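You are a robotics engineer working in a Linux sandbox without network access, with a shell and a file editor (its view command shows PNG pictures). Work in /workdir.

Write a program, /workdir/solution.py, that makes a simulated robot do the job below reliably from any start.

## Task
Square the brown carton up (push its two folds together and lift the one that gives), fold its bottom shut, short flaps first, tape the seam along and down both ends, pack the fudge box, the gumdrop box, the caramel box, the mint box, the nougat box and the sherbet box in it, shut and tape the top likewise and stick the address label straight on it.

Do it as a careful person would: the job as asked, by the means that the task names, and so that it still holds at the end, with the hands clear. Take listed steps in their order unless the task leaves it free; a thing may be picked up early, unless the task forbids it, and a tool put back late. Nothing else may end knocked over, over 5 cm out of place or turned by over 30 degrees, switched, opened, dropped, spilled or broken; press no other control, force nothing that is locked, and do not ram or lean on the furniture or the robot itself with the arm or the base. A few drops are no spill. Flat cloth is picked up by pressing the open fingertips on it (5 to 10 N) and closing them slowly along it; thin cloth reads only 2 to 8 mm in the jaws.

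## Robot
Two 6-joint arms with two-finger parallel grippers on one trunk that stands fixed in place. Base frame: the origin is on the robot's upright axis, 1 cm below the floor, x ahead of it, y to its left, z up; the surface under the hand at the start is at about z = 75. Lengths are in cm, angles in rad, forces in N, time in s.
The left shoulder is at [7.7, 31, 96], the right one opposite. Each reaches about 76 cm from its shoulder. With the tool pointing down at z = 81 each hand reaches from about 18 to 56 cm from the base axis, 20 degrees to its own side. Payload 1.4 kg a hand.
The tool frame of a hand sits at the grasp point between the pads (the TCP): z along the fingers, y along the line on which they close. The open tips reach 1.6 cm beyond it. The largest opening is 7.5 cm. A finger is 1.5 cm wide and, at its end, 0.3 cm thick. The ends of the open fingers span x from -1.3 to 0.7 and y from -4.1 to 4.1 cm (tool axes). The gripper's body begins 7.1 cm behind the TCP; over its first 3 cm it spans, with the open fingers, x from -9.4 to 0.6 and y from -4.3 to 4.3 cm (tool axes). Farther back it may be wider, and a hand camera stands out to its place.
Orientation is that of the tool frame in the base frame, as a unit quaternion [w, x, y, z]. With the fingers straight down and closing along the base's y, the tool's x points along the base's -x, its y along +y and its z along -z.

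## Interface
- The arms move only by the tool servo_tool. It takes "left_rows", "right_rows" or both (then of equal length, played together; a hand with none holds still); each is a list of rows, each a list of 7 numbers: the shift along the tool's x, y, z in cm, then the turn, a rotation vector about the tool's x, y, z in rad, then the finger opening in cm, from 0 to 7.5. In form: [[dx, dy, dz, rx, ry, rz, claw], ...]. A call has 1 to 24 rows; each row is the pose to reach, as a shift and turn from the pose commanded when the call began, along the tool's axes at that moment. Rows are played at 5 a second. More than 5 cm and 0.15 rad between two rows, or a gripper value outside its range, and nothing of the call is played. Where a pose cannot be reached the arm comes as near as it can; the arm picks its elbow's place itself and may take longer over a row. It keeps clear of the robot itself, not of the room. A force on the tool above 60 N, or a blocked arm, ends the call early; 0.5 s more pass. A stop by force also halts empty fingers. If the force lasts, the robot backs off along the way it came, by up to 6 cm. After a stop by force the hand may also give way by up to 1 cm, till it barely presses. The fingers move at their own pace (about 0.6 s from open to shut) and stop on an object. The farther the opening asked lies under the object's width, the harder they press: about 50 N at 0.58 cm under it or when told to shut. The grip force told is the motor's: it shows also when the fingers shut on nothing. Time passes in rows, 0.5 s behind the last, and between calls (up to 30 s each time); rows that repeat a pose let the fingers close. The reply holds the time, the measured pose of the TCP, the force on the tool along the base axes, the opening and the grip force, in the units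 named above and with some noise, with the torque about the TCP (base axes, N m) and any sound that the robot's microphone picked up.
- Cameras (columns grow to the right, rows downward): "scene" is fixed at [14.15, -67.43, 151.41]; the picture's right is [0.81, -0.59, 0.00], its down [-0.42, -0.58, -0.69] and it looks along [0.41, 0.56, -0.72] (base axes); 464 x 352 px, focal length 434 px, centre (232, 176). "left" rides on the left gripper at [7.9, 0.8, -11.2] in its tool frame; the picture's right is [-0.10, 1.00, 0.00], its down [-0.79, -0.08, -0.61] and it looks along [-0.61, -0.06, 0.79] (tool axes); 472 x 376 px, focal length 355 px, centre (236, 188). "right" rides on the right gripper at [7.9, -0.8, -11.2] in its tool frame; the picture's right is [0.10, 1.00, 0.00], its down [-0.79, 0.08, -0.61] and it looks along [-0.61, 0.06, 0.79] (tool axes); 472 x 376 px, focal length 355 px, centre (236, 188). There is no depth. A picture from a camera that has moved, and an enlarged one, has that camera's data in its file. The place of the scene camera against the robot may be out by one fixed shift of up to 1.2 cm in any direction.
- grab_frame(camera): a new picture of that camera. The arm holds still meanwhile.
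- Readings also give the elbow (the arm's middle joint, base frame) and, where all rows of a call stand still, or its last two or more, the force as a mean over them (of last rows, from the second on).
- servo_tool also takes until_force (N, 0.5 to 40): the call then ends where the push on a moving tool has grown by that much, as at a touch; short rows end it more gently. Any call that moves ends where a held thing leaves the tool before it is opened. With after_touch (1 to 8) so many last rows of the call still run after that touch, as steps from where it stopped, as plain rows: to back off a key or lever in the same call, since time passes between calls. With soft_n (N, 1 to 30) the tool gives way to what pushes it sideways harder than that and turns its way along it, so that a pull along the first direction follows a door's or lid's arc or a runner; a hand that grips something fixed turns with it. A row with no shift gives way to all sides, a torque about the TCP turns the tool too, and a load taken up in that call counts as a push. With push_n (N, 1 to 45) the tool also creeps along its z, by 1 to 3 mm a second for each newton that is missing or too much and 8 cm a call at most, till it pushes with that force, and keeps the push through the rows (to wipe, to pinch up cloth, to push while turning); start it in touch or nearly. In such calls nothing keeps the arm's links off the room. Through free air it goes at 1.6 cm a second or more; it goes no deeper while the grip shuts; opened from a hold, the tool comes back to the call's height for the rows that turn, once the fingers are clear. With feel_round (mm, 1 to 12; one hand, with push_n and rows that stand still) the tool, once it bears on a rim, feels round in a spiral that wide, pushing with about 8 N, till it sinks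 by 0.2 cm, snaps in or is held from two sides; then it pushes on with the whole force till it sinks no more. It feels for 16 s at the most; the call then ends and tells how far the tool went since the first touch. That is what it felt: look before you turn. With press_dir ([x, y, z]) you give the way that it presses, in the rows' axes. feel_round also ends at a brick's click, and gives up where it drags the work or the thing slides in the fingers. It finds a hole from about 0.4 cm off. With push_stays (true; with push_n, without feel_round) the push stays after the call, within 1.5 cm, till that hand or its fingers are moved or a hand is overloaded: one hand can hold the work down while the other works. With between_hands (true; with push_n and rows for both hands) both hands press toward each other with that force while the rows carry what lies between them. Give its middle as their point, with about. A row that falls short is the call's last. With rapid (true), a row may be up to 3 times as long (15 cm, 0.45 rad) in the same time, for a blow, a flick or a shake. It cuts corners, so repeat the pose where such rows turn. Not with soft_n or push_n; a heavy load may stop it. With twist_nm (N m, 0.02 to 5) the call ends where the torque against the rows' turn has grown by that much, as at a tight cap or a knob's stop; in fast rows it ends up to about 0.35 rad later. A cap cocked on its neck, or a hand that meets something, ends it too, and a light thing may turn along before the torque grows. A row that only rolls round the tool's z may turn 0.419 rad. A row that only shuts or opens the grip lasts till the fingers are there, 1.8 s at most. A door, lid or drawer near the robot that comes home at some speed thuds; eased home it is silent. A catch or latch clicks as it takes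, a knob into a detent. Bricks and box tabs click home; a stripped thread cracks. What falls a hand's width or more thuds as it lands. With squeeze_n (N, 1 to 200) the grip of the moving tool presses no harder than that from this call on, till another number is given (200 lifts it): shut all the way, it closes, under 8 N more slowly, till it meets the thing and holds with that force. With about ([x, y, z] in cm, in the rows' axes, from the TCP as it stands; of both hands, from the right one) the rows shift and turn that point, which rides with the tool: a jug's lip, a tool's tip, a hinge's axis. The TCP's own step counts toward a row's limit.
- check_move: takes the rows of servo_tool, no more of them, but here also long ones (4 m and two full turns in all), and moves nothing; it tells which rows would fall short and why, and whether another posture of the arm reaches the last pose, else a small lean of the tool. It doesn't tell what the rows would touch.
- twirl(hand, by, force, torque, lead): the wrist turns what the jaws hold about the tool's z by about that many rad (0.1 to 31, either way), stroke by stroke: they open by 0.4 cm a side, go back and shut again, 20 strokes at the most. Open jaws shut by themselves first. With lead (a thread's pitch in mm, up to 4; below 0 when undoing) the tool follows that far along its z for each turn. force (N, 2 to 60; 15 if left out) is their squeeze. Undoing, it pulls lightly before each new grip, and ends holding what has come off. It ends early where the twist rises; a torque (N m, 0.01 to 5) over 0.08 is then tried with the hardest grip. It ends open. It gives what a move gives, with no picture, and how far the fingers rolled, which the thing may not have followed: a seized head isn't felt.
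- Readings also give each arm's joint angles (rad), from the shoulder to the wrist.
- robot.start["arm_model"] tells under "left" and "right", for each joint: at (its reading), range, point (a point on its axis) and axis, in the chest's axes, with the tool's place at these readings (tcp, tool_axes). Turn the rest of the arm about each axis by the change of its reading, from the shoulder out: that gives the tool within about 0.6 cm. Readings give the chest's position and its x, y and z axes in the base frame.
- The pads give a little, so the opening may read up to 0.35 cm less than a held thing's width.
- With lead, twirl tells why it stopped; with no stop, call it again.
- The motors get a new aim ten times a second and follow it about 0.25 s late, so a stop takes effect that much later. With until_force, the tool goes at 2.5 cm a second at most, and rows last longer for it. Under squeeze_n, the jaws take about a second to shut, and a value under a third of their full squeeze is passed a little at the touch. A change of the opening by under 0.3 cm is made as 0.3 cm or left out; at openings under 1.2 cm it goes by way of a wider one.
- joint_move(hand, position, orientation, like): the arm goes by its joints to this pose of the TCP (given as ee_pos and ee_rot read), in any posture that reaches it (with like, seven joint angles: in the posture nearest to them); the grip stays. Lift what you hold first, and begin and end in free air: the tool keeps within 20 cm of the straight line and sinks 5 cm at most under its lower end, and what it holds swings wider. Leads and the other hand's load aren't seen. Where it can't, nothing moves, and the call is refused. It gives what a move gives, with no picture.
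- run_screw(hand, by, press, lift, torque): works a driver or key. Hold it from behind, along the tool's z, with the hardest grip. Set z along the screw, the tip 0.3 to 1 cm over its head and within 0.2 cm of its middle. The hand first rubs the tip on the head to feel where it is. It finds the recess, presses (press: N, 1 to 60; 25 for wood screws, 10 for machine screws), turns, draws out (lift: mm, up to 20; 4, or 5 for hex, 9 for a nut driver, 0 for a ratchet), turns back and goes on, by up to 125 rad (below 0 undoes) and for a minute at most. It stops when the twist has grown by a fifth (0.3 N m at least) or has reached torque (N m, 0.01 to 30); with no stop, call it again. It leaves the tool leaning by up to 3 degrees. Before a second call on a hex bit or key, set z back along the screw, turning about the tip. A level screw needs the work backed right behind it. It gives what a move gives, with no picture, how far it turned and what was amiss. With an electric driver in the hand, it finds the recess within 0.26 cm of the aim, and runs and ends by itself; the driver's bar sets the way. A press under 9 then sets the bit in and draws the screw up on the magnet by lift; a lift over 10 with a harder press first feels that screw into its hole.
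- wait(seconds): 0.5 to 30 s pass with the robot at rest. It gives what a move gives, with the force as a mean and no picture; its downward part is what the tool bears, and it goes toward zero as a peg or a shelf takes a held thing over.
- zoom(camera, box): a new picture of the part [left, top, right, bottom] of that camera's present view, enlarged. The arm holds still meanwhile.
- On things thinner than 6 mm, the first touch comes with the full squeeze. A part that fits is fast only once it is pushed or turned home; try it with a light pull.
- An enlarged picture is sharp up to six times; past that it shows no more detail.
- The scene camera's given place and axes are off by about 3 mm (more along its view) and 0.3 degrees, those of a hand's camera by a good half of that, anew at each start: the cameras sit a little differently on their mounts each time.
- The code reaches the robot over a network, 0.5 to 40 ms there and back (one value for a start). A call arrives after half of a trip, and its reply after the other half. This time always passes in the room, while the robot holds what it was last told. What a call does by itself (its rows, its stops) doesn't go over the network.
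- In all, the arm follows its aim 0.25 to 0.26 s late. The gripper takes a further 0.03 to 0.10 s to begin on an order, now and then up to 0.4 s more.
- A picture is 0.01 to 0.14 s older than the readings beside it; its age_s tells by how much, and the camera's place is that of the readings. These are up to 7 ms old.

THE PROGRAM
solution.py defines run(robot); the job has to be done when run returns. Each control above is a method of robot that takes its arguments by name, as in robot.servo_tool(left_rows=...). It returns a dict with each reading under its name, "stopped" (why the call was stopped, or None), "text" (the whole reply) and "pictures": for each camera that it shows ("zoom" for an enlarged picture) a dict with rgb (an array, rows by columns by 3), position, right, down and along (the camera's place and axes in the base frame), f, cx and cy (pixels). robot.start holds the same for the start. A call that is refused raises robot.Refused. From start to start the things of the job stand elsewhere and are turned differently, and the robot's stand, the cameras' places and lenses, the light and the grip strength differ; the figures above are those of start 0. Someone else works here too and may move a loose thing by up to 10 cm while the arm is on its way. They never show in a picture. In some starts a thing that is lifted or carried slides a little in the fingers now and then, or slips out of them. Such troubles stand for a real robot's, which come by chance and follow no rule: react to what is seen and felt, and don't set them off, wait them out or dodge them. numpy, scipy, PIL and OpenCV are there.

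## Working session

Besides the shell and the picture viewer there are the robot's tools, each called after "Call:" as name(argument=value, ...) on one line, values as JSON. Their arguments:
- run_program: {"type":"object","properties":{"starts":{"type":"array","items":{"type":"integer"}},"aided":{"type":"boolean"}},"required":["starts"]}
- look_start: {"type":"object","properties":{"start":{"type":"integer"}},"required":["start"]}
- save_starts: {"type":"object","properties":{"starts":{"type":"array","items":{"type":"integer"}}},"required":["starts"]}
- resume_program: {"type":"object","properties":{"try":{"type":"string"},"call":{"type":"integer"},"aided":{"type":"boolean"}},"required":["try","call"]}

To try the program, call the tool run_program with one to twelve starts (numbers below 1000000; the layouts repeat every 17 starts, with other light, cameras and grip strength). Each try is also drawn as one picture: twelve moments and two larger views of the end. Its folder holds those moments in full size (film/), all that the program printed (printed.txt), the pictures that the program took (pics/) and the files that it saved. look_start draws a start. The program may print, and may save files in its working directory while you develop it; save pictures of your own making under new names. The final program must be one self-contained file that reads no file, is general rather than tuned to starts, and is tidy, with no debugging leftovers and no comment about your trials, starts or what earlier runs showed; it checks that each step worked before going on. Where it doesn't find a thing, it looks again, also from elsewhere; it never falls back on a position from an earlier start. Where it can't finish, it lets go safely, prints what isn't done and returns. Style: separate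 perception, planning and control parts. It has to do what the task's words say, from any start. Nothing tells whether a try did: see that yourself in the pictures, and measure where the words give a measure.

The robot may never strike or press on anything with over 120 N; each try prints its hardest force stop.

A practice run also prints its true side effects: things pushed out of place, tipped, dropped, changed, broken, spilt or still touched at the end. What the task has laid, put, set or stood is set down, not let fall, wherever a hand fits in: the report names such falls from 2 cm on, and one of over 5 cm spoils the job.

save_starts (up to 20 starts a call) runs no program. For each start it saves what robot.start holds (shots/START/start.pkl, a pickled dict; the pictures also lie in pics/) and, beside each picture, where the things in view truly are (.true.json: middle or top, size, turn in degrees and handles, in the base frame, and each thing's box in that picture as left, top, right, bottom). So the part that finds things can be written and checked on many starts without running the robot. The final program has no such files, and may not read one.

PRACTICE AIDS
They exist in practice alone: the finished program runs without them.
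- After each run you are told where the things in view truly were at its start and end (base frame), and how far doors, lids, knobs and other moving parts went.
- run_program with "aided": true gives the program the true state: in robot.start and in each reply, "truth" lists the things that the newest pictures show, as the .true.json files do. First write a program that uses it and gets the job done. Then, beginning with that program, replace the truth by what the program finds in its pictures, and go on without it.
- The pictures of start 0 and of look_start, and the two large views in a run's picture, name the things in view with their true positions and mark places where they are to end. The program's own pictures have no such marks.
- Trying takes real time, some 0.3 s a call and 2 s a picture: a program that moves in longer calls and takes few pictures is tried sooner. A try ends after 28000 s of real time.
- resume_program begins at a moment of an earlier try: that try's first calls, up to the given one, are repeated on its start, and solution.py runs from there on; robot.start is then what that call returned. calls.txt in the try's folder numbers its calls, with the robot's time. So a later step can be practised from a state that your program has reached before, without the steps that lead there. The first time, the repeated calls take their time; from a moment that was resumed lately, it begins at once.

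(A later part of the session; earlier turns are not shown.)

```bash
cd /workdir && for d in runs/126_start* runs/123_start* runs/122_start*; do echo "== $d"; grep -A3 "roll_over:6" $d/log.txt | grep -v "roll_over:9" | cut -c1-190 | head -3; done
```

```text
== runs/126_start171
   952 . roll_over:6 | l tip -12.7 -3.9 14.5 lag 3.8 0.1 5.5 F -11 0 -1 g0.0/45 | r tip 12.3 -4.0 13.8 lag -3.3 0.3 0.4 F 8 -1 0 g0.0/45
   955 . roll_over:7 | l tip -11.4 15.7 12.8 lag 1.8 -0.2 0.7 F -10 -1 1 g0.0/46 | r tip 12.7 8.7 13.6 lag -6.0 0.4 -1.1 F 4 -5 4 g0.0/46
  963 see(48.4,-8.5,-57) c88  | T(51.9,-6.2,-57) t90 c88 lb96
== runs/126_start206
   566 . roll_over:6 | l tip -12.6 -3.8 14.6 lag 4.7 -0.7 5.2 F -12 -2 0 g0.0/42 | r tip 12.2 -4.2 14.0 lag -4.5 -0.4 1.0 F 12 1 -1 g0.0/46
   569 . roll_over:7 | l tip -8.1 19.1 12.9 lag 2.1 -0.7 1.1 F -14 -1 3 g0.0/43 | r tip 15.1 10.6 12.6 lag -6.2 0.6 0.3 F 8 -8 0 g0.0/45
  577 see(47.7,2.4,-63) c88  | T(51.7,4.0,-63) t90 c88 lb96 rb95
== runs/126_start214
   730 . roll_over:6 | l tip -12.8 -3.7 14.2 lag 2.7 0.0 6.0 F -12 1 -1 g0.0/38 | r tip 12.5 -4.2 13.8 lag -4.5 0.0 1.1 F 13 0 -0 g0.0/37
   734 . roll_over:7 | l tip -12.8 15.1 13.4 lag 1.4 -0.4 0.0 F -12 -0 1 g0.0/38 | r tip 11.4 8.1 12.5 lag -6.2 0.4 0.4 F 7 -5 0 g0.0/37
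  742 see(46.6,-8.5,-67) c87  | T(50.8,-7.0,-67) t90 c88 
== runs/126_start215
   606 . roll_over:6 | l tip -12.3 -3.7 14.7 lag 4.0 -0.1 5.8 F -12 0 2 g0.0/46 | r tip 12.3 -4.1 13.8 lag -3.5 -0.1 0.6 F 10 -0 0 g0.0/45
   609 . roll_over:7 | l tip -11.6 13.1 12.9 lag 1.5 1.0 0.5 F -12 -4 2 g0.0/46 | r tip 13.0 11.8 12.6 lag -5.3 -0.0 0.0 F 6 -5 2 g0.0/45
  617 see(45.4,-1.1,-47) c91  | T(48.2,1.8,-47) t90 c88 
== runs/126_start217
   592 . roll_over:6 | l tip -12.5 -3.7 14.8 lag 4.5 -0.1 5.7 F -12 1 -0 g0.0/44 | r tip 12.2 -4.1 13.8 lag -4.6 -0.3 1.1 F 10 -1 -0 g0.0/45
   595 . roll_over:7 | l tip -8.9 17.8 12.6 lag 1.7 -0.8 1.1 F -11 -0 1 g0.0/45 | r tip 14.3 9.0 12.5 lag -6.5 0.8 0.3 F 7 -7 0 g0.0/45
  603 see(47.9,0.2,-63) c88  | T(51.9,1.8,-62) t90 c88 lb96
== runs/126_start222
   972 . roll_over:6 | l tip -12.8 -4.0 14.5 lag 3.8 0.2 5.7 F -10 1 0 g0.0/42 | r tip 12.3 -4.0 13.7 lag -4.4 -0.1 1.3 F 7 -2 -0 g0.0/45
   975 . roll_over:7 | l tip -12.0 15.0 12.9 lag 1.6 -0.7 0.6 F -13 -1 2 g0.0/42 | r tip 12.0 7.2 12.6 lag -6.3 0.4 0.2 F 7 -6 -0 g0.0/45
  983 see(47.7,-8.1,-65) c88  | T(51.8,-6.7,-64) t90 c88 lb96 rb95
== runs/126_start225
   653 . roll_over:6 | l tip -12.8 -3.9 14.4 lag 3.6 -0.0 5.4 F -14 1 -1 g0.0/43 | r tip 12.4 -4.1 13.9 lag -4.7 -0.3 0.9 F 11 -0 -0 g0.0/44
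   656 . roll_over:7 | l tip -9.4 18.2 13.1 lag 1.4 -0.8 0.5 F -10 5 1 g0.0/43 | r tip 14.0 9.2 12.3 lag -6.2 0.7 0.4 F 8 -6 1 g0.0/43
  664 see(49.0,0.8,-64) c88  | T(52.8,2.5,-64) t90 c88 
== runs/126_start226
   533 . roll_over:6 | l tip -12.4 -3.7 14.7 lag 4.1 0.1 5.9 F -12 2 -0 g0.0/45 | r tip 12.2 -4.1 13.8 lag -4.7 -0.5 1.1 F 10 -1 -0 g0.0/41
   536 . roll_over:7 | l tip -9.5 18.0 13.1 lag 1.5 -0.9 0.7 F -12 -0 1 g0.0/46 | r tip 13.7 9.5 12.1 lag -6.5 0.8 0.7 F 5 -8 1 g0.0/40
  544 see(47.7,-0.0,-63) c88  | T(51.4,1.7,-65) t90 c88 
== runs/126_start227
   574 . roll_over:6 | l tip -12.6 -4.1 14.7 lag 5.0 -0.4 5.4 F -11 0 1 g0.0/40 | r tip 12.4 -4.1 13.8 lag -4.7 -0.5 1.2 F 12 0 0 g0.0/40
   577 . roll_over:7 | l tip -9.7 17.3 13.2 lag 2.2 -0.3 0.8 F -11 -1 2 g0.0/41 | r tip 14.1 9.7 12.8 lag -6.3 0.6 0.3 F 7 -7 -0 g0.0/40
  585 see(48.1,-0.4,-61) c89  | T(51.7,1.7,-60) t90 c88 
== runs/126_start228
   631 . roll_over:6 | l tip -12.5 -3.8 14.7 lag 3.7 -0.2 5.4 F -12 0 0 g0.0/38 | r tip 12.2 -4.3 13.9 lag -4.6 -0.2 1.2 F 11 1 -1 g0.0/43
   634 . roll_over:7 | l tip -9.5 17.1 12.2 lag 1.6 -0.6 1.3 F -11 -0 1 g0.0/38 | r tip 14.1 9.2 12.4 lag -6.1 0.6 0.7 F 4 -9 -0 g0.0/43
  642 see(48.3,0.0,-63) c88  | T(52.0,1.8,-62) t90 c88 ft3 lb95
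== runs/126_start229
   850 . roll_over:6 | l tip -12.5 -4.0 14.7 lag 3.7 -0.0 5.5 F -12 -0 0 g0.0/36 | r tip 12.2 -4.0 13.9 lag -3.6 -0.1 1.0 F 10 0 -1 g0.0/37
   853 . roll_over:7 | l tip -10.0 17.5 12.6 lag 1.4 -0.5 1.0 F -8 -0 1 g0.0/37 | r tip 13.3 9.7 12.5 lag -5.6 0.6 0.5 F 8 -5 -0 g0.0/37
  861 see(53.8,3.6,-61) c91  | T(53.3,2.8,-61) t0 c88 lb98
== runs/126_start232
   622 . roll_over:6 | l tip -12.4 -3.7 14.6 lag 4.2 -0.7 5.7 F -12 1 -1 g0.0/43 | r tip 12.4 -4.1 13.7 lag -3.5 0.0 0.7 F 10 -0 -0 g0.0/42
   625 . roll_over:7 | l tip -11.1 13.6 12.7 lag 2.0 1.0 1.2 F -12 -1 1 g0.0/43 | r tip 13.7 11.5 12.4 lag -5.5 0.3 0.3 F 9 -4 1 g0.0/42
  633 see(46.4,0.1,-50) c90  | T(49.4,2.7,-50) t90 c90 lb96
== runs/123_start173
   479 . roll_over:6 | l tip -12.8 -3.9 14.5 lag 3.9 -0.2 5.6 F -14 1 -1 g0.0/42 | r tip 12.3 -4.0 13.8 lag -4.7 -0.5 1.0 F 11 -1 0 g0.0/38
   482 . roll_over:7 | l tip -9.7 17.6 13.2 lag 1.4 -0.7 0.4 F -13 -2 2 g0.0/42 | r tip 13.9 9.6 12.5 lag -6.5 0.6 0.2 F 7 -7 1 g0.0/38
  490 see(48.3,-0.4,-61) c89  | T(51.9,2.0,-61) t90 c88 
== runs/123_start188
   652 . roll_over:6 | l tip -12.7 -4.0 14.5 lag 3.7 0.2 5.5 F -11 -1 -2 g0.0/42 | r tip 12.3 -4.2 13.7 lag -4.3 0.0 1.3 F 13 1 -1 g0.0/46
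   655 . roll_over:7 | l tip -11.6 16.1 12.8 lag 1.6 -0.6 0.7 F -9 5 0 g0.0/42 | r tip 12.0 7.4 12.6 lag -6.2 0.6 0.3 F 9 -6 2 g0.0/46
  663 see(47.2,-5.9,-67) c88  | (no truth)
== runs/123_start194
   745 . roll_over:6 | l tip -12.5 -4.0 14.5 lag 4.4 -0.7 5.1 F -12 1 1 g0.0/43 | r tip 12.2 -4.2 13.8 lag -4.3 -0.0 1.1 F 13 1 -1 g0.0/43
   748 . roll_over:7 | l tip -5.6 18.5 12.5 lag 2.0 -1.0 1.4 F -12 1 0 g0.0/43 | r tip 16.9 8.1 12.4 lag -6.0 1.2 0.4 F 4 -8 1 g0.0/43
  756 see(47.8,0.4,-65) c87  | T(51.8,1.7,-65) t90 c88 lb95
== runs/123_start198
   680 . roll_over:6 | l tip -12.4 -3.4 14.7 lag 4.1 -0.4 5.8 F -12 2 2 g0.0/44 | r tip 12.2 -4.2 13.7 lag -3.7 -0.0 0.8 F 10 -0 1 g0.0/46
   683 . roll_over:7 | l tip -12.3 13.7 12.5 lag 1.6 0.8 0.9 F -10 -3 1 g0.0/43 | r tip 12.3 12.0 12.9 lag -5.4 0.1 -0.2 F 7 -4 2 g0.0/46
  691 see(46.1,0.1,-48) c88  | T(48.9,2.6,-48) t90 c88 lb95
== runs/123_start202
   459 . roll_over:6 | l tip -12.5 -3.5 14.5 lag 3.8 -0.1 6.0 F -13 0 0 g0.0/43 | r tip 12.2 -4.2 14.0 lag -4.6 -0.5 0.9 F 9 0 1 g0.0/42
   462 . roll_over:7 | l tip -8.8 17.8 12.8 lag 1.5 -0.7 1.1 F -11 -1 2 g0.0/43 | r tip 14.8 10.7 12.9 lag -6.5 0.2 -0.1 F 5 -7 2 g0.0/42
  470 see(48.1,-0.6,-61) c89  | T(51.5,1.9,-61) t90 c88 
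== runs/123_start203
   619 . roll_over:6 | l tip -12.6 -4.1 14.8 lag 4.6 0.2 5.3 F -12 0 0 g0.0/40 | r tip 12.2 -4.3 14.1 lag -4.5 -0.0 0.7 F 11 1 0 g0.0/40
   622 . roll_over:7 | l tip -9.8 17.2 12.7 lag 1.5 -0.3 0.9 F -11 -1 1 g0.0/40 | r tip 13.8 9.8 12.5 lag -6.2 0.8 0.2 F 6 -6 1 g0.0/40
  630 see(47.2,-0.1,-57) c88  | T(50.8,1.8,-57) t90 c88 lb95
== runs/123_start204
   698 . roll_over:6 | l tip -12.7 -3.9 14.3 lag 3.4 0.1 5.4 F -11 -0 1 g0.0/37 | r tip 12.5 -4.1 13.8 lag -3.6 0.0 0.6 F 11 -1 1 g0.0/39
   701 . roll_over:7 | l tip -9.8 17.5 12.8 lag 1.4 -0.8 0.5 F -12 -1 1 g0.0/37 | r tip 13.7 8.4 12.6 lag -6.0 0.7 -0.1 F 7 -6 1 g0.0/39
  709 see(48.4,-8.1,-65) c88  | T(52.1,-6.3,-65) t90 c88 rb94
== runs/123_start205
   613 . roll_over:6 | l tip -12.7 -4.0 14.4 lag 3.8 0.2 5.8 F -11 0 1 g0.0/40 | r tip 12.5 -4.3 13.9 lag -4.6 0.0 1.0 F 7 -1 -1 g0.0/41
   616 . roll_over:7 | l tip -12.3 15.5 12.7 lag 1.7 -0.5 0.8 F -13 -0 0 g0.0/40 | r tip 11.7 7.7 12.6 lag -6.5 0.4 0.1 F 8 -6 1 g0.0/41
  624 see(47.6,-6.5,-66) c89  | T(51.3,-5.0,-65) t90 c88 lb95
== runs/123_start206
== runs/123_start208
   695 . roll_over:6 | l tip -12.7 -3.9 14.4 lag 3.6 -0.1 5.7 F -15 2 0 g0.0/40 | r tip 12.2 -4.1 13.9 lag -4.6 -0.4 0.8 F 13 0 -1 g0.0/41
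   698 . roll_over:7 | l tip -9.5 17.5 13.0 lag 1.4 -0.6 0.6 F -11 0 2 g0.0/40 | r tip 13.7 9.0 12.6 lag -6.2 0.8 0.1 F 6 -7 0 g0.0/41
  706 see(47.7,0.6,-64) c86  | T(51.7,1.8,-63) t90 c88 
== runs/123_start209
   554 . roll_over:6 | l tip -12.6 -3.7 14.7 lag 4.2 0.0 5.9 F -14 0 -1 g0.0/42 | r tip 12.3 -4.1 13.9 lag -4.7 -0.4 1.0 F 8 -0 1 g0.0/44
   557 . roll_over:7 | l tip -9.5 18.3 13.0 lag 1.5 -0.9 0.9 F -12 -1 2 g0.0/42 | r tip 13.9 10.0 12.6 lag -6.5 0.5 0.1 F 8 -5 0 g0.0/44
  565 see(48.3,-0.7,-62) c88  | T(51.7,1.8,-62) t90 c88 
== runs/123_start212
   800 . roll_over:6 | l tip -12.5 -4.1 14.6 lag 3.5 -0.1 5.0 F -11 1 -1 g0.0/34 | r tip 12.2 -4.2 13.7 lag -4.3 0.0 1.2 F 12 1 -0 g0.0/39
   803 . roll_over:7 | l tip -7.6 18.4 12.8 lag 1.3 -0.6 0.7 F -10 1 1 g0.0/34 | r tip 15.0 8.7 12.7 lag -6.2 1.0 0.1 F 6 -7 1 g0.0/38
  811 see(47.9,-0.1,-61) c88  | T(51.3,1.7,-61) t90 c88 lb96
== runs/122_start142
   657 . roll_over:6 | l tip -12.7 -3.9 14.6 lag 4.8 -0.7 5.2 F -13 1 -0 g0.0/41 | r tip 12.3 -4.2 13.7 lag -4.4 -0.0 1.1 F 8 -1 -0 g0.0/41
   660 . roll_over:7 | l tip -8.6 18.5 13.0 lag 2.0 -1.0 1.0 F -12 1 1 g0.0/41 | r tip 14.2 8.5 12.6 lag -6.1 1.0 0.2 F 7 -7 0 g0.0/41
  668 see(48.2,0.2,-63) c89  | T(51.9,2.0,-62) t90 c88 lb96
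== runs/122_start171
   816 . roll_over:6 | l tip -12.6 -3.9 14.9 lag 3.7 0.0 5.3 F -13 0 0 g0.0/40 | r tip 12.3 -4.1 14.0 lag -4.4 -0.3 1.0 F 7 -2 -0 g0.0/45
   819 . roll_over:7 | l tip -8.3 14.8 13.4 lag -0.1 -0.1 0.1 F -3 -3 2 g0.0/40 | r tip 8.4 10.6 17.6 lag -0.2 -1.1 -4.9 F -3 -6 10 g0.0/45
  832 see(49.7,-20.1,-52) c88  | T(53.0,-17.7,-53) t90 c88 lb94
== runs/122_start173
   527 . roll_over:6 | l tip -12.8 -3.8 14.3 lag 4.7 -0.8 5.3 F -12 1 -0 g0.0/36 | r tip 12.5 -4.1 13.9 lag -4.8 -0.2 1.0 F 13 1 -1 g0.0/37
   530 . roll_over:7 | l tip -6.8 18.5 12.7 lag 2.0 -1.0 1.3 F -12 1 1 g0.0/37 | r tip 16.1 8.2 12.5 lag -6.5 1.1 0.2 F 6 -7 1 g0.0/38
  538 see(48.9,-0.1,-62) c89  | T(52.4,2.2,-63) t90 c88 
== runs/122_start188
   697 . roll_over:6 | l tip -12.6 -4.0 14.6 lag 3.6 0.2 5.6 F -12 -0 -1 g0.0/45 | r tip 12.4 -4.1 13.8 lag -4.5 -0.2 1.1 F 12 -0 -0 g0.0/45
   700 . roll_over:7 | l tip -12.2 14.4 13.1 lag 1.6 -0.1 0.4 F -11 -3 2 g0.0/46 | r tip 11.9 9.4 17.1 lag -6.2 -1.5 -4.3 F 6 -2 8 g0.0/45
  714 see(43.6,-10.5,-65) c88  | T(47.6,-8.8,-66) t90 c88 lb95
== runs/122_start193
   643 . roll_over:6 | l tip -12.8 -4.0 14.4 lag 4.9 -0.1 5.6 F -12 0 -1 g0.0/41 | r tip 12.4 -4.0 13.9 lag -4.6 -0.2 0.9 F 16 1 2 g0.0/41
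   646 . roll_over:7 | l tip -9.2 18.0 13.0 lag 1.5 -0.6 0.7 F -13 0 1 g0.0/41 | r tip 14.2 9.3 12.6 lag -6.4 1.1 0.1 F 7 -8 2 g0.0/42
  654 see(48.4,0.1,-58) c88  | T(51.9,2.2,-58) t90 c88 
== runs/122_start194
   642 . roll_over:6 | l tip -12.5 -3.8 14.5 lag 3.6 -0.4 5.3 F -12 -1 -0 g0.0/39 | r tip 12.3 -4.0 13.7 lag -4.5 -0.2 1.2 F 13 0 -1 g0.0/38
   645 . roll_over:7 | l tip -7.6 18.1 12.4 lag 1.5 -1.1 1.1 F -11 -1 0 g0.0/39 | r tip 15.0 8.2 12.5 lag -5.8 0.8 0.3 F 4 -7 1 g0.0/38
  653 see(47.8,0.3,-64) c90  | T(51.7,2.1,-64) t90 c88 lb95
== runs/122_start196
   660 . roll_over:6 | l tip -12.6 -4.1 14.6 lag 4.4 0.4 5.7 F -12 -1 -1 g0.0/37 | r tip 12.3 -4.1 13.5 lag -3.7 0.2 0.7 F 6 -0 0 g0.0/40
   663 . roll_over:7 | l tip -9.9 16.9 12.9 lag 1.4 -0.7 0.8 F -11 1 1 g0.0/37 | r tip 12.9 7.5 12.8 lag -5.8 1.0 -0.4 F 6 -6 2 g0.0/40
  671 see(48.4,-3.7,-59) c88  | T(52.2,-2.1,-60) t90 c88 lb96
== runs/122_start197
   596 . roll_over:6 | l tip -12.6 -3.8 14.4 lag 3.1 0.1 5.7 F -11 1 -1 g0.0/34 | r tip 12.5 -4.2 13.8 lag -3.4 0.4 0.4 F 10 0 -1 g0.0/40
   599 . roll_over:7 | l tip -10.7 17.2 13.3 lag 1.4 -0.3 0.3 F -11 -1 1 g0.0/34 | r tip 13.1 9.5 13.0 lag -5.8 0.7 -0.4 F 6 -5 3 g0.0/40
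  607 see(48.5,-5.9,-60) c88  | T(52.1,-4.2,-59) t90 c88 
== runs/122_start198
   650 . roll_over:6 | l tip -12.3 -3.7 14.9 lag 4.0 -0.1 5.6 F -13 1 -0 g0.0/46 | r tip 12.3 -4.2 13.7 lag -3.7 -0.0 0.8 F 12 1 -0 g0.0/46
   653 . roll_over:7 | l tip -12.1 14.0 12.8 lag 1.5 0.9 0.6 F -9 -3 1 g0.0/46 | r tip 12.5 12.6 12.8 lag -5.5 0.0 -0.1 F 5 -3 0 g0.0/46
  661 see(45.9,-0.4,-46) c88  | T(48.9,2.3,-47) t90 c88 
== runs/122_start199
   650 . roll_over:6 | l tip -12.6 -3.7 14.5 lag 4.4 -0.8 5.3 F -13 2 0 g0.0/39 | r tip 12.3 -4.3 13.8 lag -4.4 0.1 1.3 F 12 0 -0 g0.0/39
   653 . roll_over:7 | l tip -7.2 18.5 12.3 lag 2.2 -1.2 1.7 F -11 1 1 g0.0/39 | r tip 15.8 8.4 12.5 lag -6.2 1.2 0.6 F 5 -9 1 g0.0/40
  661 see(47.7,0.7,-65) c89  | T(51.6,2.1,-66) t90 c88 
== runs/122_start200
   583 . roll_over:6 | l tip -12.4 -3.8 14.7 lag 4.4 0.1 5.7 F -12 1 1 g0.0/44 | r tip 12.2 -4.2 13.9 lag -4.7 -0.4 1.1 F 11 -1 0 g0.0/43
   586 . roll_over:7 | l tip -8.9 17.7 13.0 lag 1.5 -0.7 0.8 F -11 -1 1 g0.0/44 | r tip 14.2 9.6 12.7 lag -6.2 0.7 0.4 F 6 -7 1 g0.0/43
  594 see(47.3,-0.6,-64) c90  | T(51.2,1.5,-63) t90 c88 
== runs/122_start201
   773 . roll_over:6 | l tip -12.7 -4.2 14.5 lag 4.0 0.4 5.5 F -10 0 0 g0.0/38 | r tip 12.1 -4.0 13.9 lag -4.4 -0.4 1.0 F 14 0 -1 g0.0/38
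   776 . roll_over:7 | l tip -12.8 14.6 12.7 lag 1.6 -0.5 0.7 F -11 -3 1 g0.0/39 | r tip 11.2 7.7 12.7 lag -6.1 0.1 0.1 F 8 -5 1 g0.0/39
  784 see(46.7,-6.3,-66) c88  | T(50.6,-5.0,-66) t90 c88 lb94
```

```bash
cd /workdir && cat src/z_dev.py | head -170; sed -n 845,856p runs/126_start229/calls.txt | cut -c1-250
```

```text
# ---- development harness (not in the final build) ----
import pickle, time, traceback
np.set_printoptions(precision=2, suppress=True, linewidth=160)
class Spy:
    def __init__(s, robot):
        s.r=robot; s.start=robot.start; s.Refused=robot.Refused; s.n=0; s.truth={}; s.fresh={}; s.log=[]; s.take(robot.start); s.said=set(); s.pics=0
    def take(s, r):
        s.last=r
        if 'truth' in r: s.fresh.update({t['name']:t for t in r['truth']}); s.truth.update(s.fresh)
    def __getattr__(s, name):
        def f(**k):
            s.n+=1; r=getattr(s.r,name)(**k)
            if name in('servo_tool','wait') and 'travel' not in [f.name for f in traceback.extract_stack()]: s.fresh={}
            s.take(r)
            if name in('grab_frame','zoom'): s.pics+=1
            for l in r['text'].split('\n'):
                if not l.startswith(('left_','right_','clock','chest','left joints allow','right joints allow')) and 'times; it has' not in l and 'stops so far' not in l and l.strip() and l!='taken' and 'rip' not in l.split(): print(f'   [{s.n}]',l[:140])
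            return r
        return f
import json, os, sys
CFG=json.load(open('/workdir/dev.json'))
WALLS={'front':(0,8.65),'back':(0,-8.65),'left':(-12.2,0),'right':(12.2,0)}
def true_carton(F):
    """middle, yaw, tilt, angles from the true state"""
    g=lambda n:F.get('brown carton '+n); A={n.split()[2][0]+n.split()[3][0]:t['now'] for n,t in F.items() if 'now' in t and n.startswith('brown')}
    th=A.get('rw',A.get('lw',180-A.get('bw',np.nan))); A['rw']=th; th=90 if np.isnan(th) else th; P,Q=[],[]
    for w,(x,y) in WALLS.items():
        c=np.array([x-y*cos(th),y*sin(th),0]); t=F.get('brown carton') if w=='front' else g(w+' wall'); d=np.array([np.sign(y),0,0]) if y else np.sign(x)*np.array([cos(th),-sin(th),0])
        if t: P.append(c); Q.append(t['centre'])
        for e,s in (('bottom',-1),('top',1)):
            t=g(f'{w} {e} flap')
            if t: p=c+[0,0,s*(4.7 if x else 5.07)]; P+=[p,p+8*s*d]; Q+=[t['pivot'],np.array(t['pivot'])+8*np.array(t['axis'])]
    if len(P)<3: return None
    P,Q=np.array(P,float),np.array(Q,float); R=Rotation.align_vectors(Q-Q.mean(0),P-P.mean(0))[0].as_matrix()
    true_carton.R=R
    return Q.mean(0)-R@P.mean(0),wrap(bearing(R[:,0])+90,180)-90,np.degrees(np.arccos(min(1,abs(R[2,2])))),A
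def tc(tag=''):
    t=true_carton(SPY.fresh)
    if t is None: return tag+' (no truth)'
    m,yaw,tilt,A=t; m=apply(JOB.dev['G'],m); end='t' if JOB.place.carton.other_end_shut else 'b'
    return f"{tag} T({m[0]:.1f},{m[1]:.1f},{yaw+bearing(JOB.dev['G'][:3,0]):.0f}) t{tilt:.0f} c{A.get('rw',A.get('lw',0)):.0f} "+' '.join(f'{k}{v:.0f}' for k,v in sorted(A.items()) if k[1]!='w' and abs(v)>1.5 and (k[1]==end or abs(v-90)>4))
def dbg(tag='',size=50,at=None):
    v=JOB.eyes.close_up(JOB.place.carton.point(0,0,12) if at is None else at,size); cv2.imwrite(f'dbg{SPY.n:04d}.png',np.clip(np.exp(v.level)-4,0,255).astype(np.uint8)[...,::-1] if 'zoom' not in SPY.last['pictures'] else SPY.last['pictures']['zoom']['rgb'][...,::-1])
    if tag!='': print('  ',SPY.n,tc(str(tag)))
def lag(tag='',hs=HANDS):
    h=JOB.hands; R=JOB.place.carton.frame[:3,:3]; F=lambda v,n=1:' '.join(f'{x:.{n}f}' for x in v)
    print('  ',SPY.n,tag,*[f"| {k[0]} tip {F(apply(inverse(JOB.place.carton.frame),h.fingertip(k)))} lag {F((apply(h.order[k],FINGERTIP)-apply(h.read_pose(k),FINGERTIP))@R)} F {F(np.array(h.reading[k+'_contact_force'])@R,0)} g{h.opening(k):.1f}/{h.reading[k+'_finger_force']:.0f}" for k in hs])
def _wrap(cls,name,after):
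    f=getattr(cls,name)
    def g(s,*a,**k):
        r=f(s,*a,**k); after(s,r,*a); return r
    setattr(cls,name,g)
def _seen(s,c,*a):
    if CFG.get('v',1) and 'G' in JOB.dev: print(f"  {SPY.n} see({c.x:.1f},{c.y:.1f},{c.yaw:.0f}) c{c.corner:.0f} "+' '.join(f'{n}{getattr(c,n):.0f}' for n in FLAPS if abs(getattr(c,n))>1.5),tc('|'))
_wrap(Eyes,'look_at_carton',_seen)
SHOTS=[]
_wrap(Eyes,'shoot',lambda s,r,*a:SHOTS.append(r))
def _logged(name):
    f=getattr(Eyes,name)
    def g(s,*a,**k):
        import copy
        del SHOTS[:]; before=copy.deepcopy(s.place); r=None
        try: r=f(s,*a,**k); return r
        finally:
            if SPY: save(f'look{SPY.n:04d}.pkl',dict(name=name,before=before,a=a,k=k,shots=SHOTS,r=r,truth=SPY.fresh,cal=s.calibration,G=JOB.dev.get('G')))
    setattr(Eyes,name,g)
for _n in ('look_at_carton','look_at_box','look_at_gun','look_at_label','look_at_laid_label','look_at_tape','look_at_roller'): _logged(_n)
def _surveyed(s,r):
    t=SPY.truth.get('brown carton'); c=s.place.carton; JOB.dev['gun0']=SPY.truth.get('red tape gun')
    if t: m=apply(pose(t['centre'])@rot_z(t['yaw']),[8.5,0,0]); m[2]=t['foot_top_z'][0]; JOB.dev['G']=c.frame@inverse(pose(m)@rot_z(t['yaw']))
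_wrap(Eyes,'survey',_surveyed)
class _P(pickle.Pickler):
    def persistent_id(s,o):
        if isinstance(o,Spy): return 'SPY'
        if isinstance(o,type) and globals().get(o.__name__) is o: return o.__name__
class _U(pickle.Unpickler):
    def persistent_load(s,p): return globals()[p]
def save(name,o): _P(open(name,'wb')).dump(o)
def restore(name): return _U(open(name,'rb')).load()
SPY=None
import builtins
def print(*a,**k):
    if SPY is None or CFG.get('loud') or str(a[0]).startswith(('FAILED','Trying','END','no mark')): builtins.print(*([f'{SPY.n}'] if SPY and str(a[0]).startswith('Trying') else []),*a,**k)
    if SPY is not None: builtins.print(*a,**k,file=open('log.txt','a'))
def summary():
    T=SPY.truth; J=JOB; dbg('',40); t=true_carton(SPY.fresh) or true_carton(T); l=T['address label']; g=T.get('red tape gun'); g0=J.dev.get('gun0')
    print('END',tc(),'label',np.round(apply(inverse(pose(t[0])@rot_z(t[1])),l['centre']),1),'%.1f'%wrap(l['yaw']+90-t[1],180),l['foot_top_z'],'gun',g0 and (np.subtract(g['centre'],g0['centre']).round(1),g['yaw']-g0['yaw']))
def gun_in_hand(tag):
    J=JOB; h=J.hands; dbg('',50,h.tool('right')[:3,3]-8*UP); t=SPY.fresh.get('red tape gun')
    if t and 'handles' in t:
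        F=inverse(h.tool('right')@inverse(J.grasp))@J.dev['G']; print('  ',SPY.n,tag,'gun centre',(apply(F,t['centre'])-[15.35,1.69,0]).round(1),'handle',apply(F,t['handles'][0]).round(1),'roller',J.roller().round(1),tc())
def _around(cls,name,before=None,after=None):
    f=getattr(cls,name)
    def g(s,*a,**k):
        on=SPY is not None and 'G' in JOB.dev
        if on and before: before(s,*a)
        r=f(s,*a,**k)
        if on and after: after(s,r,*a)
        return r
    setattr(cls,name,g)
_around(Taper,'tape_first_half',lambda s:gun_in_hand('start'),lambda s,r:gun_in_hand('half'))
_around(Taper,'tape_second_half',None,lambda s,r:gun_in_hand('end'))
_around(Taper,'roll',None,lambda s,r,*st:print('     ',SPY.n,np.round(st[-1],1),s.roller().round(1)))
_around(Eyes,'look_at_roller',None,lambda s,r,*a:gun_in_hand('seen %s'%r.round(1)))
_mv=Hands.move
def _move(s,*a,**k):
    who=sys._getframe(1); tag=f'{who.f_code.co_name}:{who.f_lineno-who.f_code.co_firstlineno}'
    if SPY is not None and who.f_code.co_name in CFG.get('split',[]):
        hs=[h for h in HANDS if h in k]
        for i in range(len(np.reshape(k[hs[0]],(-1,4,4)))):
            _mv(s,*a,**{**k,**{h:np.reshape(k[h],(-1,4,4))[i] for h in hs}}); lag(f'. {tag}/{i}',hs); dbg('   =')
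            with contextlib.suppress(Exception): print('        ',tips())
        return
    try: return _mv(s,*a,**k)
    finally:
        if SPY is not None and 'G' in JOB.dev and who.f_code.co_name!='roll':
            lag('. '+tag,[h for h in HANDS if h in k or s.busy(h)])
            if {f.name for f in traceback.extract_stack()}&set(CFG.get('trace',[])): dbg('   =')
Hands.move=_move
PLAYS=[]
def _travelled(s,r,h,*a):
    if s.load[h] is None: PLAYS.append((h,s.ordered_joints(h),s.ideal[h].solve(s.sent[h])[0],s.joints(h))); save('plays.pkl',PLAYS)
_around(Hands,'travel',None,_travelled)
_around(Hands,'grip',None,lambda s,r,*a:a and print('  ',SPY.n,'gripped',[(s.opening(h),s.reading[h+'_finger_force']) for h in HANDS]))
_around(Hands,'aim_anew',lambda s,h,o:print('  ',SPY.n,'sync',h,place_of(s.order[h]-s.read_pose(h)).round(1)))
def _lab(s,l,*a):
    t=SPY.fresh.get('address label'); print('  ',SPY.n,'label (%.1f,%.1f,%.1f) b%.0f'%(l.x,l.y,l.yaw,l.bent),t and (apply(JOB.dev['G'],t['centre']).round(1),t['yaw']+90,t['foot_top_z']))
_around(Eyes,'look_at_laid_label',None,_lab); _around(Eyes,'look_at_label',None,_lab)
def _box(s,b,n):
    t=SPY.fresh.get(n+' box'); print('  ',SPY.n,n,'(%.1f,%.1f,%.0f)'%(b.x,b.y,b.yaw),b.size.round(1),t and ((place_of(b.middle)-apply(JOB.dev['G'],t['centre'])).round(1),round(wrap(b.yaw-t['yaw']-90,180)),t['size']))
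_around(Eyes,'look_at_box',None,_box)
def _packed(s,r,n):
    c=true_carton(SPY.fresh)
    if c: print('  ',SPY.n,'in:',*[f"{k[0]}{np.round(apply(inverse(pose(c[0])@rot_z(c[1])),t['centre']),1)}{wrap(t['yaw']+90-c[1],180):.0f}/{t['tilt']}" for k in BOXES for t in [SPY.fresh.get(k+' box')] if t and k not in s.place.boxes])
_around(Packer,'pack',None,_packed)
_td=tape_depths
def tape_depths(*a):
    d=_td(*a); print('   tape',np.round(d*100)); return d
def run(robot):
    global SPY,JOB
    SPY=Spy(robot); first=0; key=lambda r:[r['clock'],r['left_ee_pos'],r['right_ee_pos']]
    if robot.start['clock']>0:
        import glob
        for f in sorted(glob.glob('/workdir/runs/*/mark*.json'))[::-1]:
            k=json.load(open(f))
            if abs(k[0]-robot.start['clock'])<4 and np.allclose(k[1:],key(robot.start)[1:],atol=.5): break
        else: print('no mark',key(robot.start)); return
        JOB,first,SPY.n,T=restore(f[:-4]+'pkl'); SPY.truth={**T,**SPY.truth}; N=Job(SPY)
        JOB.hands.__dict__.setdefault('sent',dict(JOB.hands.order))
        for a,b in ((JOB,N),(JOB.hands,N.hands),(JOB.eyes,N.eyes),(JOB.place,N.place)): a.__dict__.update({**b.__dict__,**a.__dict__})
    else: JOB=Job(SPY); JOB.dev={}
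    for i,(what,step) in enumerate(JOB.steps()):
        if i<first: continue
        t0=time.process_time()
        try: step()
        except Exception as e:
            print('FAILED',what,SPY.n,repr(e),' < '.join(f'{f.name}:{f.lineno}' for f in traceback.extract_tb(e.__traceback__)[::-1][:5])); save('fail.pkl',JOB)
            if 'G' in JOB.dev: dbg('end')
            return
        print(f'#{i} {what[:14]} @{SPY.n} {time.process_time()-t0:.0f}s'); save(f'mark{i}.pkl',(JOB,i+1,SPY.n,SPY.truth)); json.dump(key(JOB.hands.reading),open(f'mark{i}.json','w'))
        if i>=CFG.get('until',99): return
    if 'G' in JOB.dev: summary()


def tips():
    t=true_carton(SPY.fresh); h=JOB.hands
    return ' '.join(str(np.round(h.fingertip(k)[2]-JOB.place.table,1)) for k in HANDS)+' z%.1f'%(apply(JOB.dev['G'],t[0])[2]-JOB.place.table)+' inK '+' '.join(str(np.round(true_carton.R.T@(apply(inverse(JOB.dev['G']),h.fingertip(k))-t[0]),1)) for k in HANDS)


845 1357.7 s grab_frame
846 1359.3 s servo_tool
847 1362.5 s servo_tool
848 1364.5 s servo_tool
849 1365.8 s servo_tool
850 1368.5 s servo_tool
851 1373.6 s servo_tool
852 1378.5 s servo_tool
853 1383.5 s servo_tool
854 1386.7 s servo_tool
855 1387.8 s servo_tool
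856 1389.0 s servo_tool
```

```bash
cd /workdir && grep -v "let_go\|draw_back\|sync" runs/126_start232/log.txt | grep -A40 "^#16" | cut -c1-200; ./show fold_long_top_flaps; ./show shut_and_hold_short_flaps; ./show crease_long_flap; ./show crease
```

```text
#16 pack the sherb @929 2s
   934 . take_between_tips:11 | l tip 0.1 9.1 6.4 lag -0.1 -0.3 0.4 F 4 5 -2 g0.0/46 | r tip -0.1 -8.9 6.5 lag 0.1 0.1 0.2 F -0 -2 3 g0.0/46
   936 . shift_standing:6 | l tip 3.6 -2.9 6.4 lag -0.6 -3.5 1.7 F 1 13 -1 g0.0/46 | r tip 5.1 -20.3 6.7 lag -0.3 1.0 1.3 F 1 -6 -2 g0.0/46
   937 . shift_standing:9 | l tip -0.3 8.7 6.3 lag -0.2 -3.4 1.7 F -4 11 -1 g0.0/45 | r tip 0.2 -8.8 6.8 lag -0.6 1.1 1.2 F 2 -8 -2 g0.0/46
   938 . shift_standing:10 | l tip 0.9 11.8 6.6 lag 0.0 0.1 0.1 F -1 -0 0 g0.0/46 | r tip -0.8 -11.9 6.5 lag 0.1 -0.0 0.2 F 1 1 -2 g0.0/46
  945 see(42.0,-6.6,-18) c90 N2 F-2 L-19 | T(41.9,-6.6,-19) t0 c90 ft-2 lt-16
   949 . take_between_tips:11 | l tip 8.3 9.1 6.4 lag 0.1 -0.3 0.4 F -1 1 2 g0.0/46 | r tip -8.1 -8.9 6.6 lag -0.3 0.1 0.2 F -1 -1 -0 g0.0/43
   950 . shift_standing:6 | l tip 11.6 5.8 6.6 lag -0.9 -1.3 0.1 F -4 1 2 g0.0/46 | r tip -11.2 -5.0 6.6 lag 0.4 0.3 0.2 F -0 -2 -1 g0.0/43
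   951 . shift_standing:9 | l tip 8.2 8.9 6.0 lag -0.3 -1.6 0.7 F 3 4 -2 g0.0/46 | r tip -8.1 -8.7 6.6 lag 0.3 0.4 0.2 F -1 -1 1 g0.0/43
   952 . shift_standing:10 | l tip 8.2 10.7 6.5 lag 0.1 0.1 0.3 F -4 -2 2 g0.0/46 | r tip -8.3 -11.8 6.6 lag 0.1 0.1 0.2 F 1 2 -2 g0.0/43
  959 see(41.8,-6.0,-43) c90 N3 F-4 L-19 | T(42.1,-6.4,-43) t0 c90 ft-2 lt-16
   962 . take_flap:6 | l tip -1.5 8.9 14.5 lag 0.0 0.1 0.7 F 3 1 1 g4.5/0
   964 . crease_held:7 | l tip -1.6 8.8 14.1 lag -2.0 0.0 -2.0 F 1 1 8 g0.2/60
   967 . take_flap:6 | l tip -1.6 8.7 14.1 lag -2.0 0.1 -2.0 F 2 -1 7 g0.2/60 | r tip 0.9 -8.4 15.1 lag 0.1 -0.0 0.1 F 0 -2 0 g4.5/0
   969 . crease:6 | l tip -1.6 8.7 14.1 lag -2.0 0.1 -2.0 F 2 1 8 g0.2/60 | r tip 0.9 -10.3 14.6 lag -1.1 -1.8 -1.8 F 1 1 6 g0.3/60
   971 . crease:8 | l tip -1.6 8.7 14.1 lag -2.0 0.1 -2.0 F 1 -1 7 g0.2/60 | r tip 1.0 -9.9 14.8 lag -0.1 -0.1 0.2 F -2 -1 -1 g0.3/60
   973 . unpinch:3 | l tip -1.6 8.7 14.1 lag -2.0 0.1 -2.0 F 2 1 9 g0.2/60 | r tip 1.0 -11.3 19.8 lag -0.0 0.1 -0.0 F -1 -0 -2 g4.5/0
   974 . crease_held:9 | l tip -1.5 8.6 14.4 lag 0.0 0.4 0.8 F -3 -1 -2 g0.2/60
   976 . unpinch:3 | l tip -1.4 9.0 20.5 lag -0.1 0.3 -0.4 F -3 -1 -1 g4.5/0
  983 see(42.5,-6.2,-44) c90 N-8 F-5 L-19 | T(42.1,-6.3,-44) t0 c90 bt-7 ft-5 lt-16
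   986 . take_flap:6 | r tip 12.4 -3.7 14.9 lag -0.3 -0.0 -0.1 F 0 1 2 g4.5/0
   988 . crease:6 | r tip 8.2 -3.9 13.1 lag -0.3 -0.4 -1.4 F -2 -2 6 g0.2/60
   990 . crease:8 | r tip 9.1 -3.9 14.0 lag 0.1 0.1 -0.2 F -1 1 0 g0.2/60
   992 . unpinch:3 | r tip 6.2 -3.9 17.6 lag -0.1 0.2 0.1 F 1 0 -2 g4.4/0
  998 see(42.4,-6.0,-45) c90 N-7 R25 F-5 L-19 | T(42.1,-6.2,-44) t0 c90 bt-7 ft-4 lt-16 rt25
   1001 . take_flap:6 | r tip -13.6 -3.9 14.3 lag -0.1 0.2 0.2 F -0 1 1 g4.5/0
   1003 . crease:6 | r tip -8.5 -4.0 13.0 lag 0.5 -0.1 -1.1 F -1 1 3 g0.2/60
   1005 . crease:8 | r tip -9.7 -3.9 14.0 lag 0.2 0.1 0.1 F 1 3 -1 g0.2/60
   1007 . unpinch:3 | r tip -6.8 -3.6 18.4 lag -0.1 -0.1 -0.2 F -1 -1 -0 g4.5/0
  1013 see(42.3,-6.1,-44) c90 N-7 R25 F-6 L26 | T(42.0,-6.2,-44) t0 c90 bt-7 ft-4 lt26 rt25
   1017 . push_short_flaps:14 | l tip -9.2 -0.1 4.4 lag -1.9 0.1 -0.4 F 3 -1 2 g0.0/46 | r tip 6.2 -3.7 9.6 lag -0.0 -0.4 -1.3 F -2 -3 4 g0.0/41
   1019 . shut_and_hold_short_flaps:11 | l tip -12.0 0.0 16.4 lag -0.0 -0.0 0.2 F 4 1 2 g0.0/46
  1023 see(42.2,-6.2,-46) c90 N-14 R97 F-7 L90 | T(42.1,-6.2,-44) t0 c90 bt-7 ft-4 lt94 rt97
#17 fold the short @1023 8s
   1026 . take_flap:6 | l tip -0.1 9.7 18.7 lag -0.5 -0.3 -2.2 F -2 1 5 g4.5/0 | r tip 6.2 -3.4 9.7 lag -0.0 -0.4 -1.3 F -2 -2 3 g0.0/41
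   [1028] stopped in row 15 (left hand): the held thing left the tool; the commanded pose is now the measured one
   1028 . crease:6 | l tip 0.3 5.8 20.4 lag 0.0 0.0 0.0 F -0 0 0 g0.0/46 | r tip 6.0 -3.5 10.0 lag 0.2 -0.3 -1.7 F 1 0 1 g0.0/41
Trying again: a move was cut short (stopped in row 15 (left hand): the held thing left the tool; the commanded pose is now the measured one)
   [1033] right hand out of reach, approached as far as the arm can: row 4 (row 4: joint 4 at its end (1 is at the shoulder); short by 0.4 cm and 0.01
  1042 see(42.3,-6.9,-40) c90 N-11 R97 F7 L90 | T(42.1,-7.0,-40) t0 c90 bt-7 ft5 lt94 rt58
   1045 . take_flap:6 | l tip -0.0 7.7 19.1 lag -0.6 0.1 -2.6 F -3 0 5 g4.5/0
# j_job.py
    def fold_long_top_flaps(self):
        self.fold_long_flap('F', self.place.carton, self.press_far_flap)
        self.lift_off('right', 11)
        self.fold_long_flap('N', self.top_spot, self.press_near_flap)
# j_job.py
    def shut_and_hold_short_flaps(self):
        """The boxes keep the right flap from being pushed far in, so the right hand stays on it."""
        hands, shut = self.hands, replace(self.place.carton, L=90, R=94)
        if hands.holding_down['right']:
            self.lift_off('right', 11)
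            self.place.carton = replace(self.place.carton, R=sprung_back(shut.R))
        arm, room = hands.arm['left'], self.room(self.place.carton)
        to_come = [*plan_pinch(arm, 'F', folding(shut, 'F', self.CREASE), room),
                   *plan_flap_press(arm, 'left', replace(shut, F=sprung_back(self.CREASE)), 'F', room)]
        room = replace(room, balls=arm.swept(to_come, PINCH_GAP)).plus(shut.sweep('F'), spare=0.8)
        aims = self.push_short_flaps(self.OVERBEND, shut.R, -3.8, room)
        hands.move(left=aims['left'][-2::-1], step=1.5)
        self.place.carton = shut
        if hands.fingertip('right')[2] > shut.table + shut.top + 2:
            raise Trouble('the right flap does not go down')
        hands.holding_down['right'] = True
# j_job.py
    def crease_long_flap(self, name, spot):
        """As far as the hand can go; the pinch also draws the carton to the spot. Out of its reach, the carton is slid there."""
        for angle in range(78, self.CREASE - 1, -4):
            with contextlib.suppress(NoWay):
                return self.crease('left', name, self.place.carton.moved_to(spot.frame), angle)
        self.set_on_spot(spot)
        raise NoWay('the flap was out of reach')
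# j_job.py
    def crease(self, hand, name, carton=None, angle=CREASE):
        """The hand presses the carton down, the more so if it bends the flap outward and would tip it."""
        hands, carton = self.hands, carton or self.place.carton
        *tools, back, clear = self.take_flap(hand, self.plan_crease(hand, name, carton, self.room_for(hand, self.place.carton), angle))
        self.place.carton = replace(carton, **{name: sprung_back(angle)})
        forces = vec(0, np.array([0, 15, 22, 22, 22]) / carton.rim * (angle < 0), -8 if angle < 0 else -3) @ carton.hinge(name)[:3, :3].T
        hands.move(**{hand: [hands.pressing(hand, tool, force) for tool, force in zip(tools, forces)]}, step=1, turn=0.07)
        hands.wait(3)
        hands.move(**{hand: back}, step=1)
        hands.unpinch(hand, clear)
```

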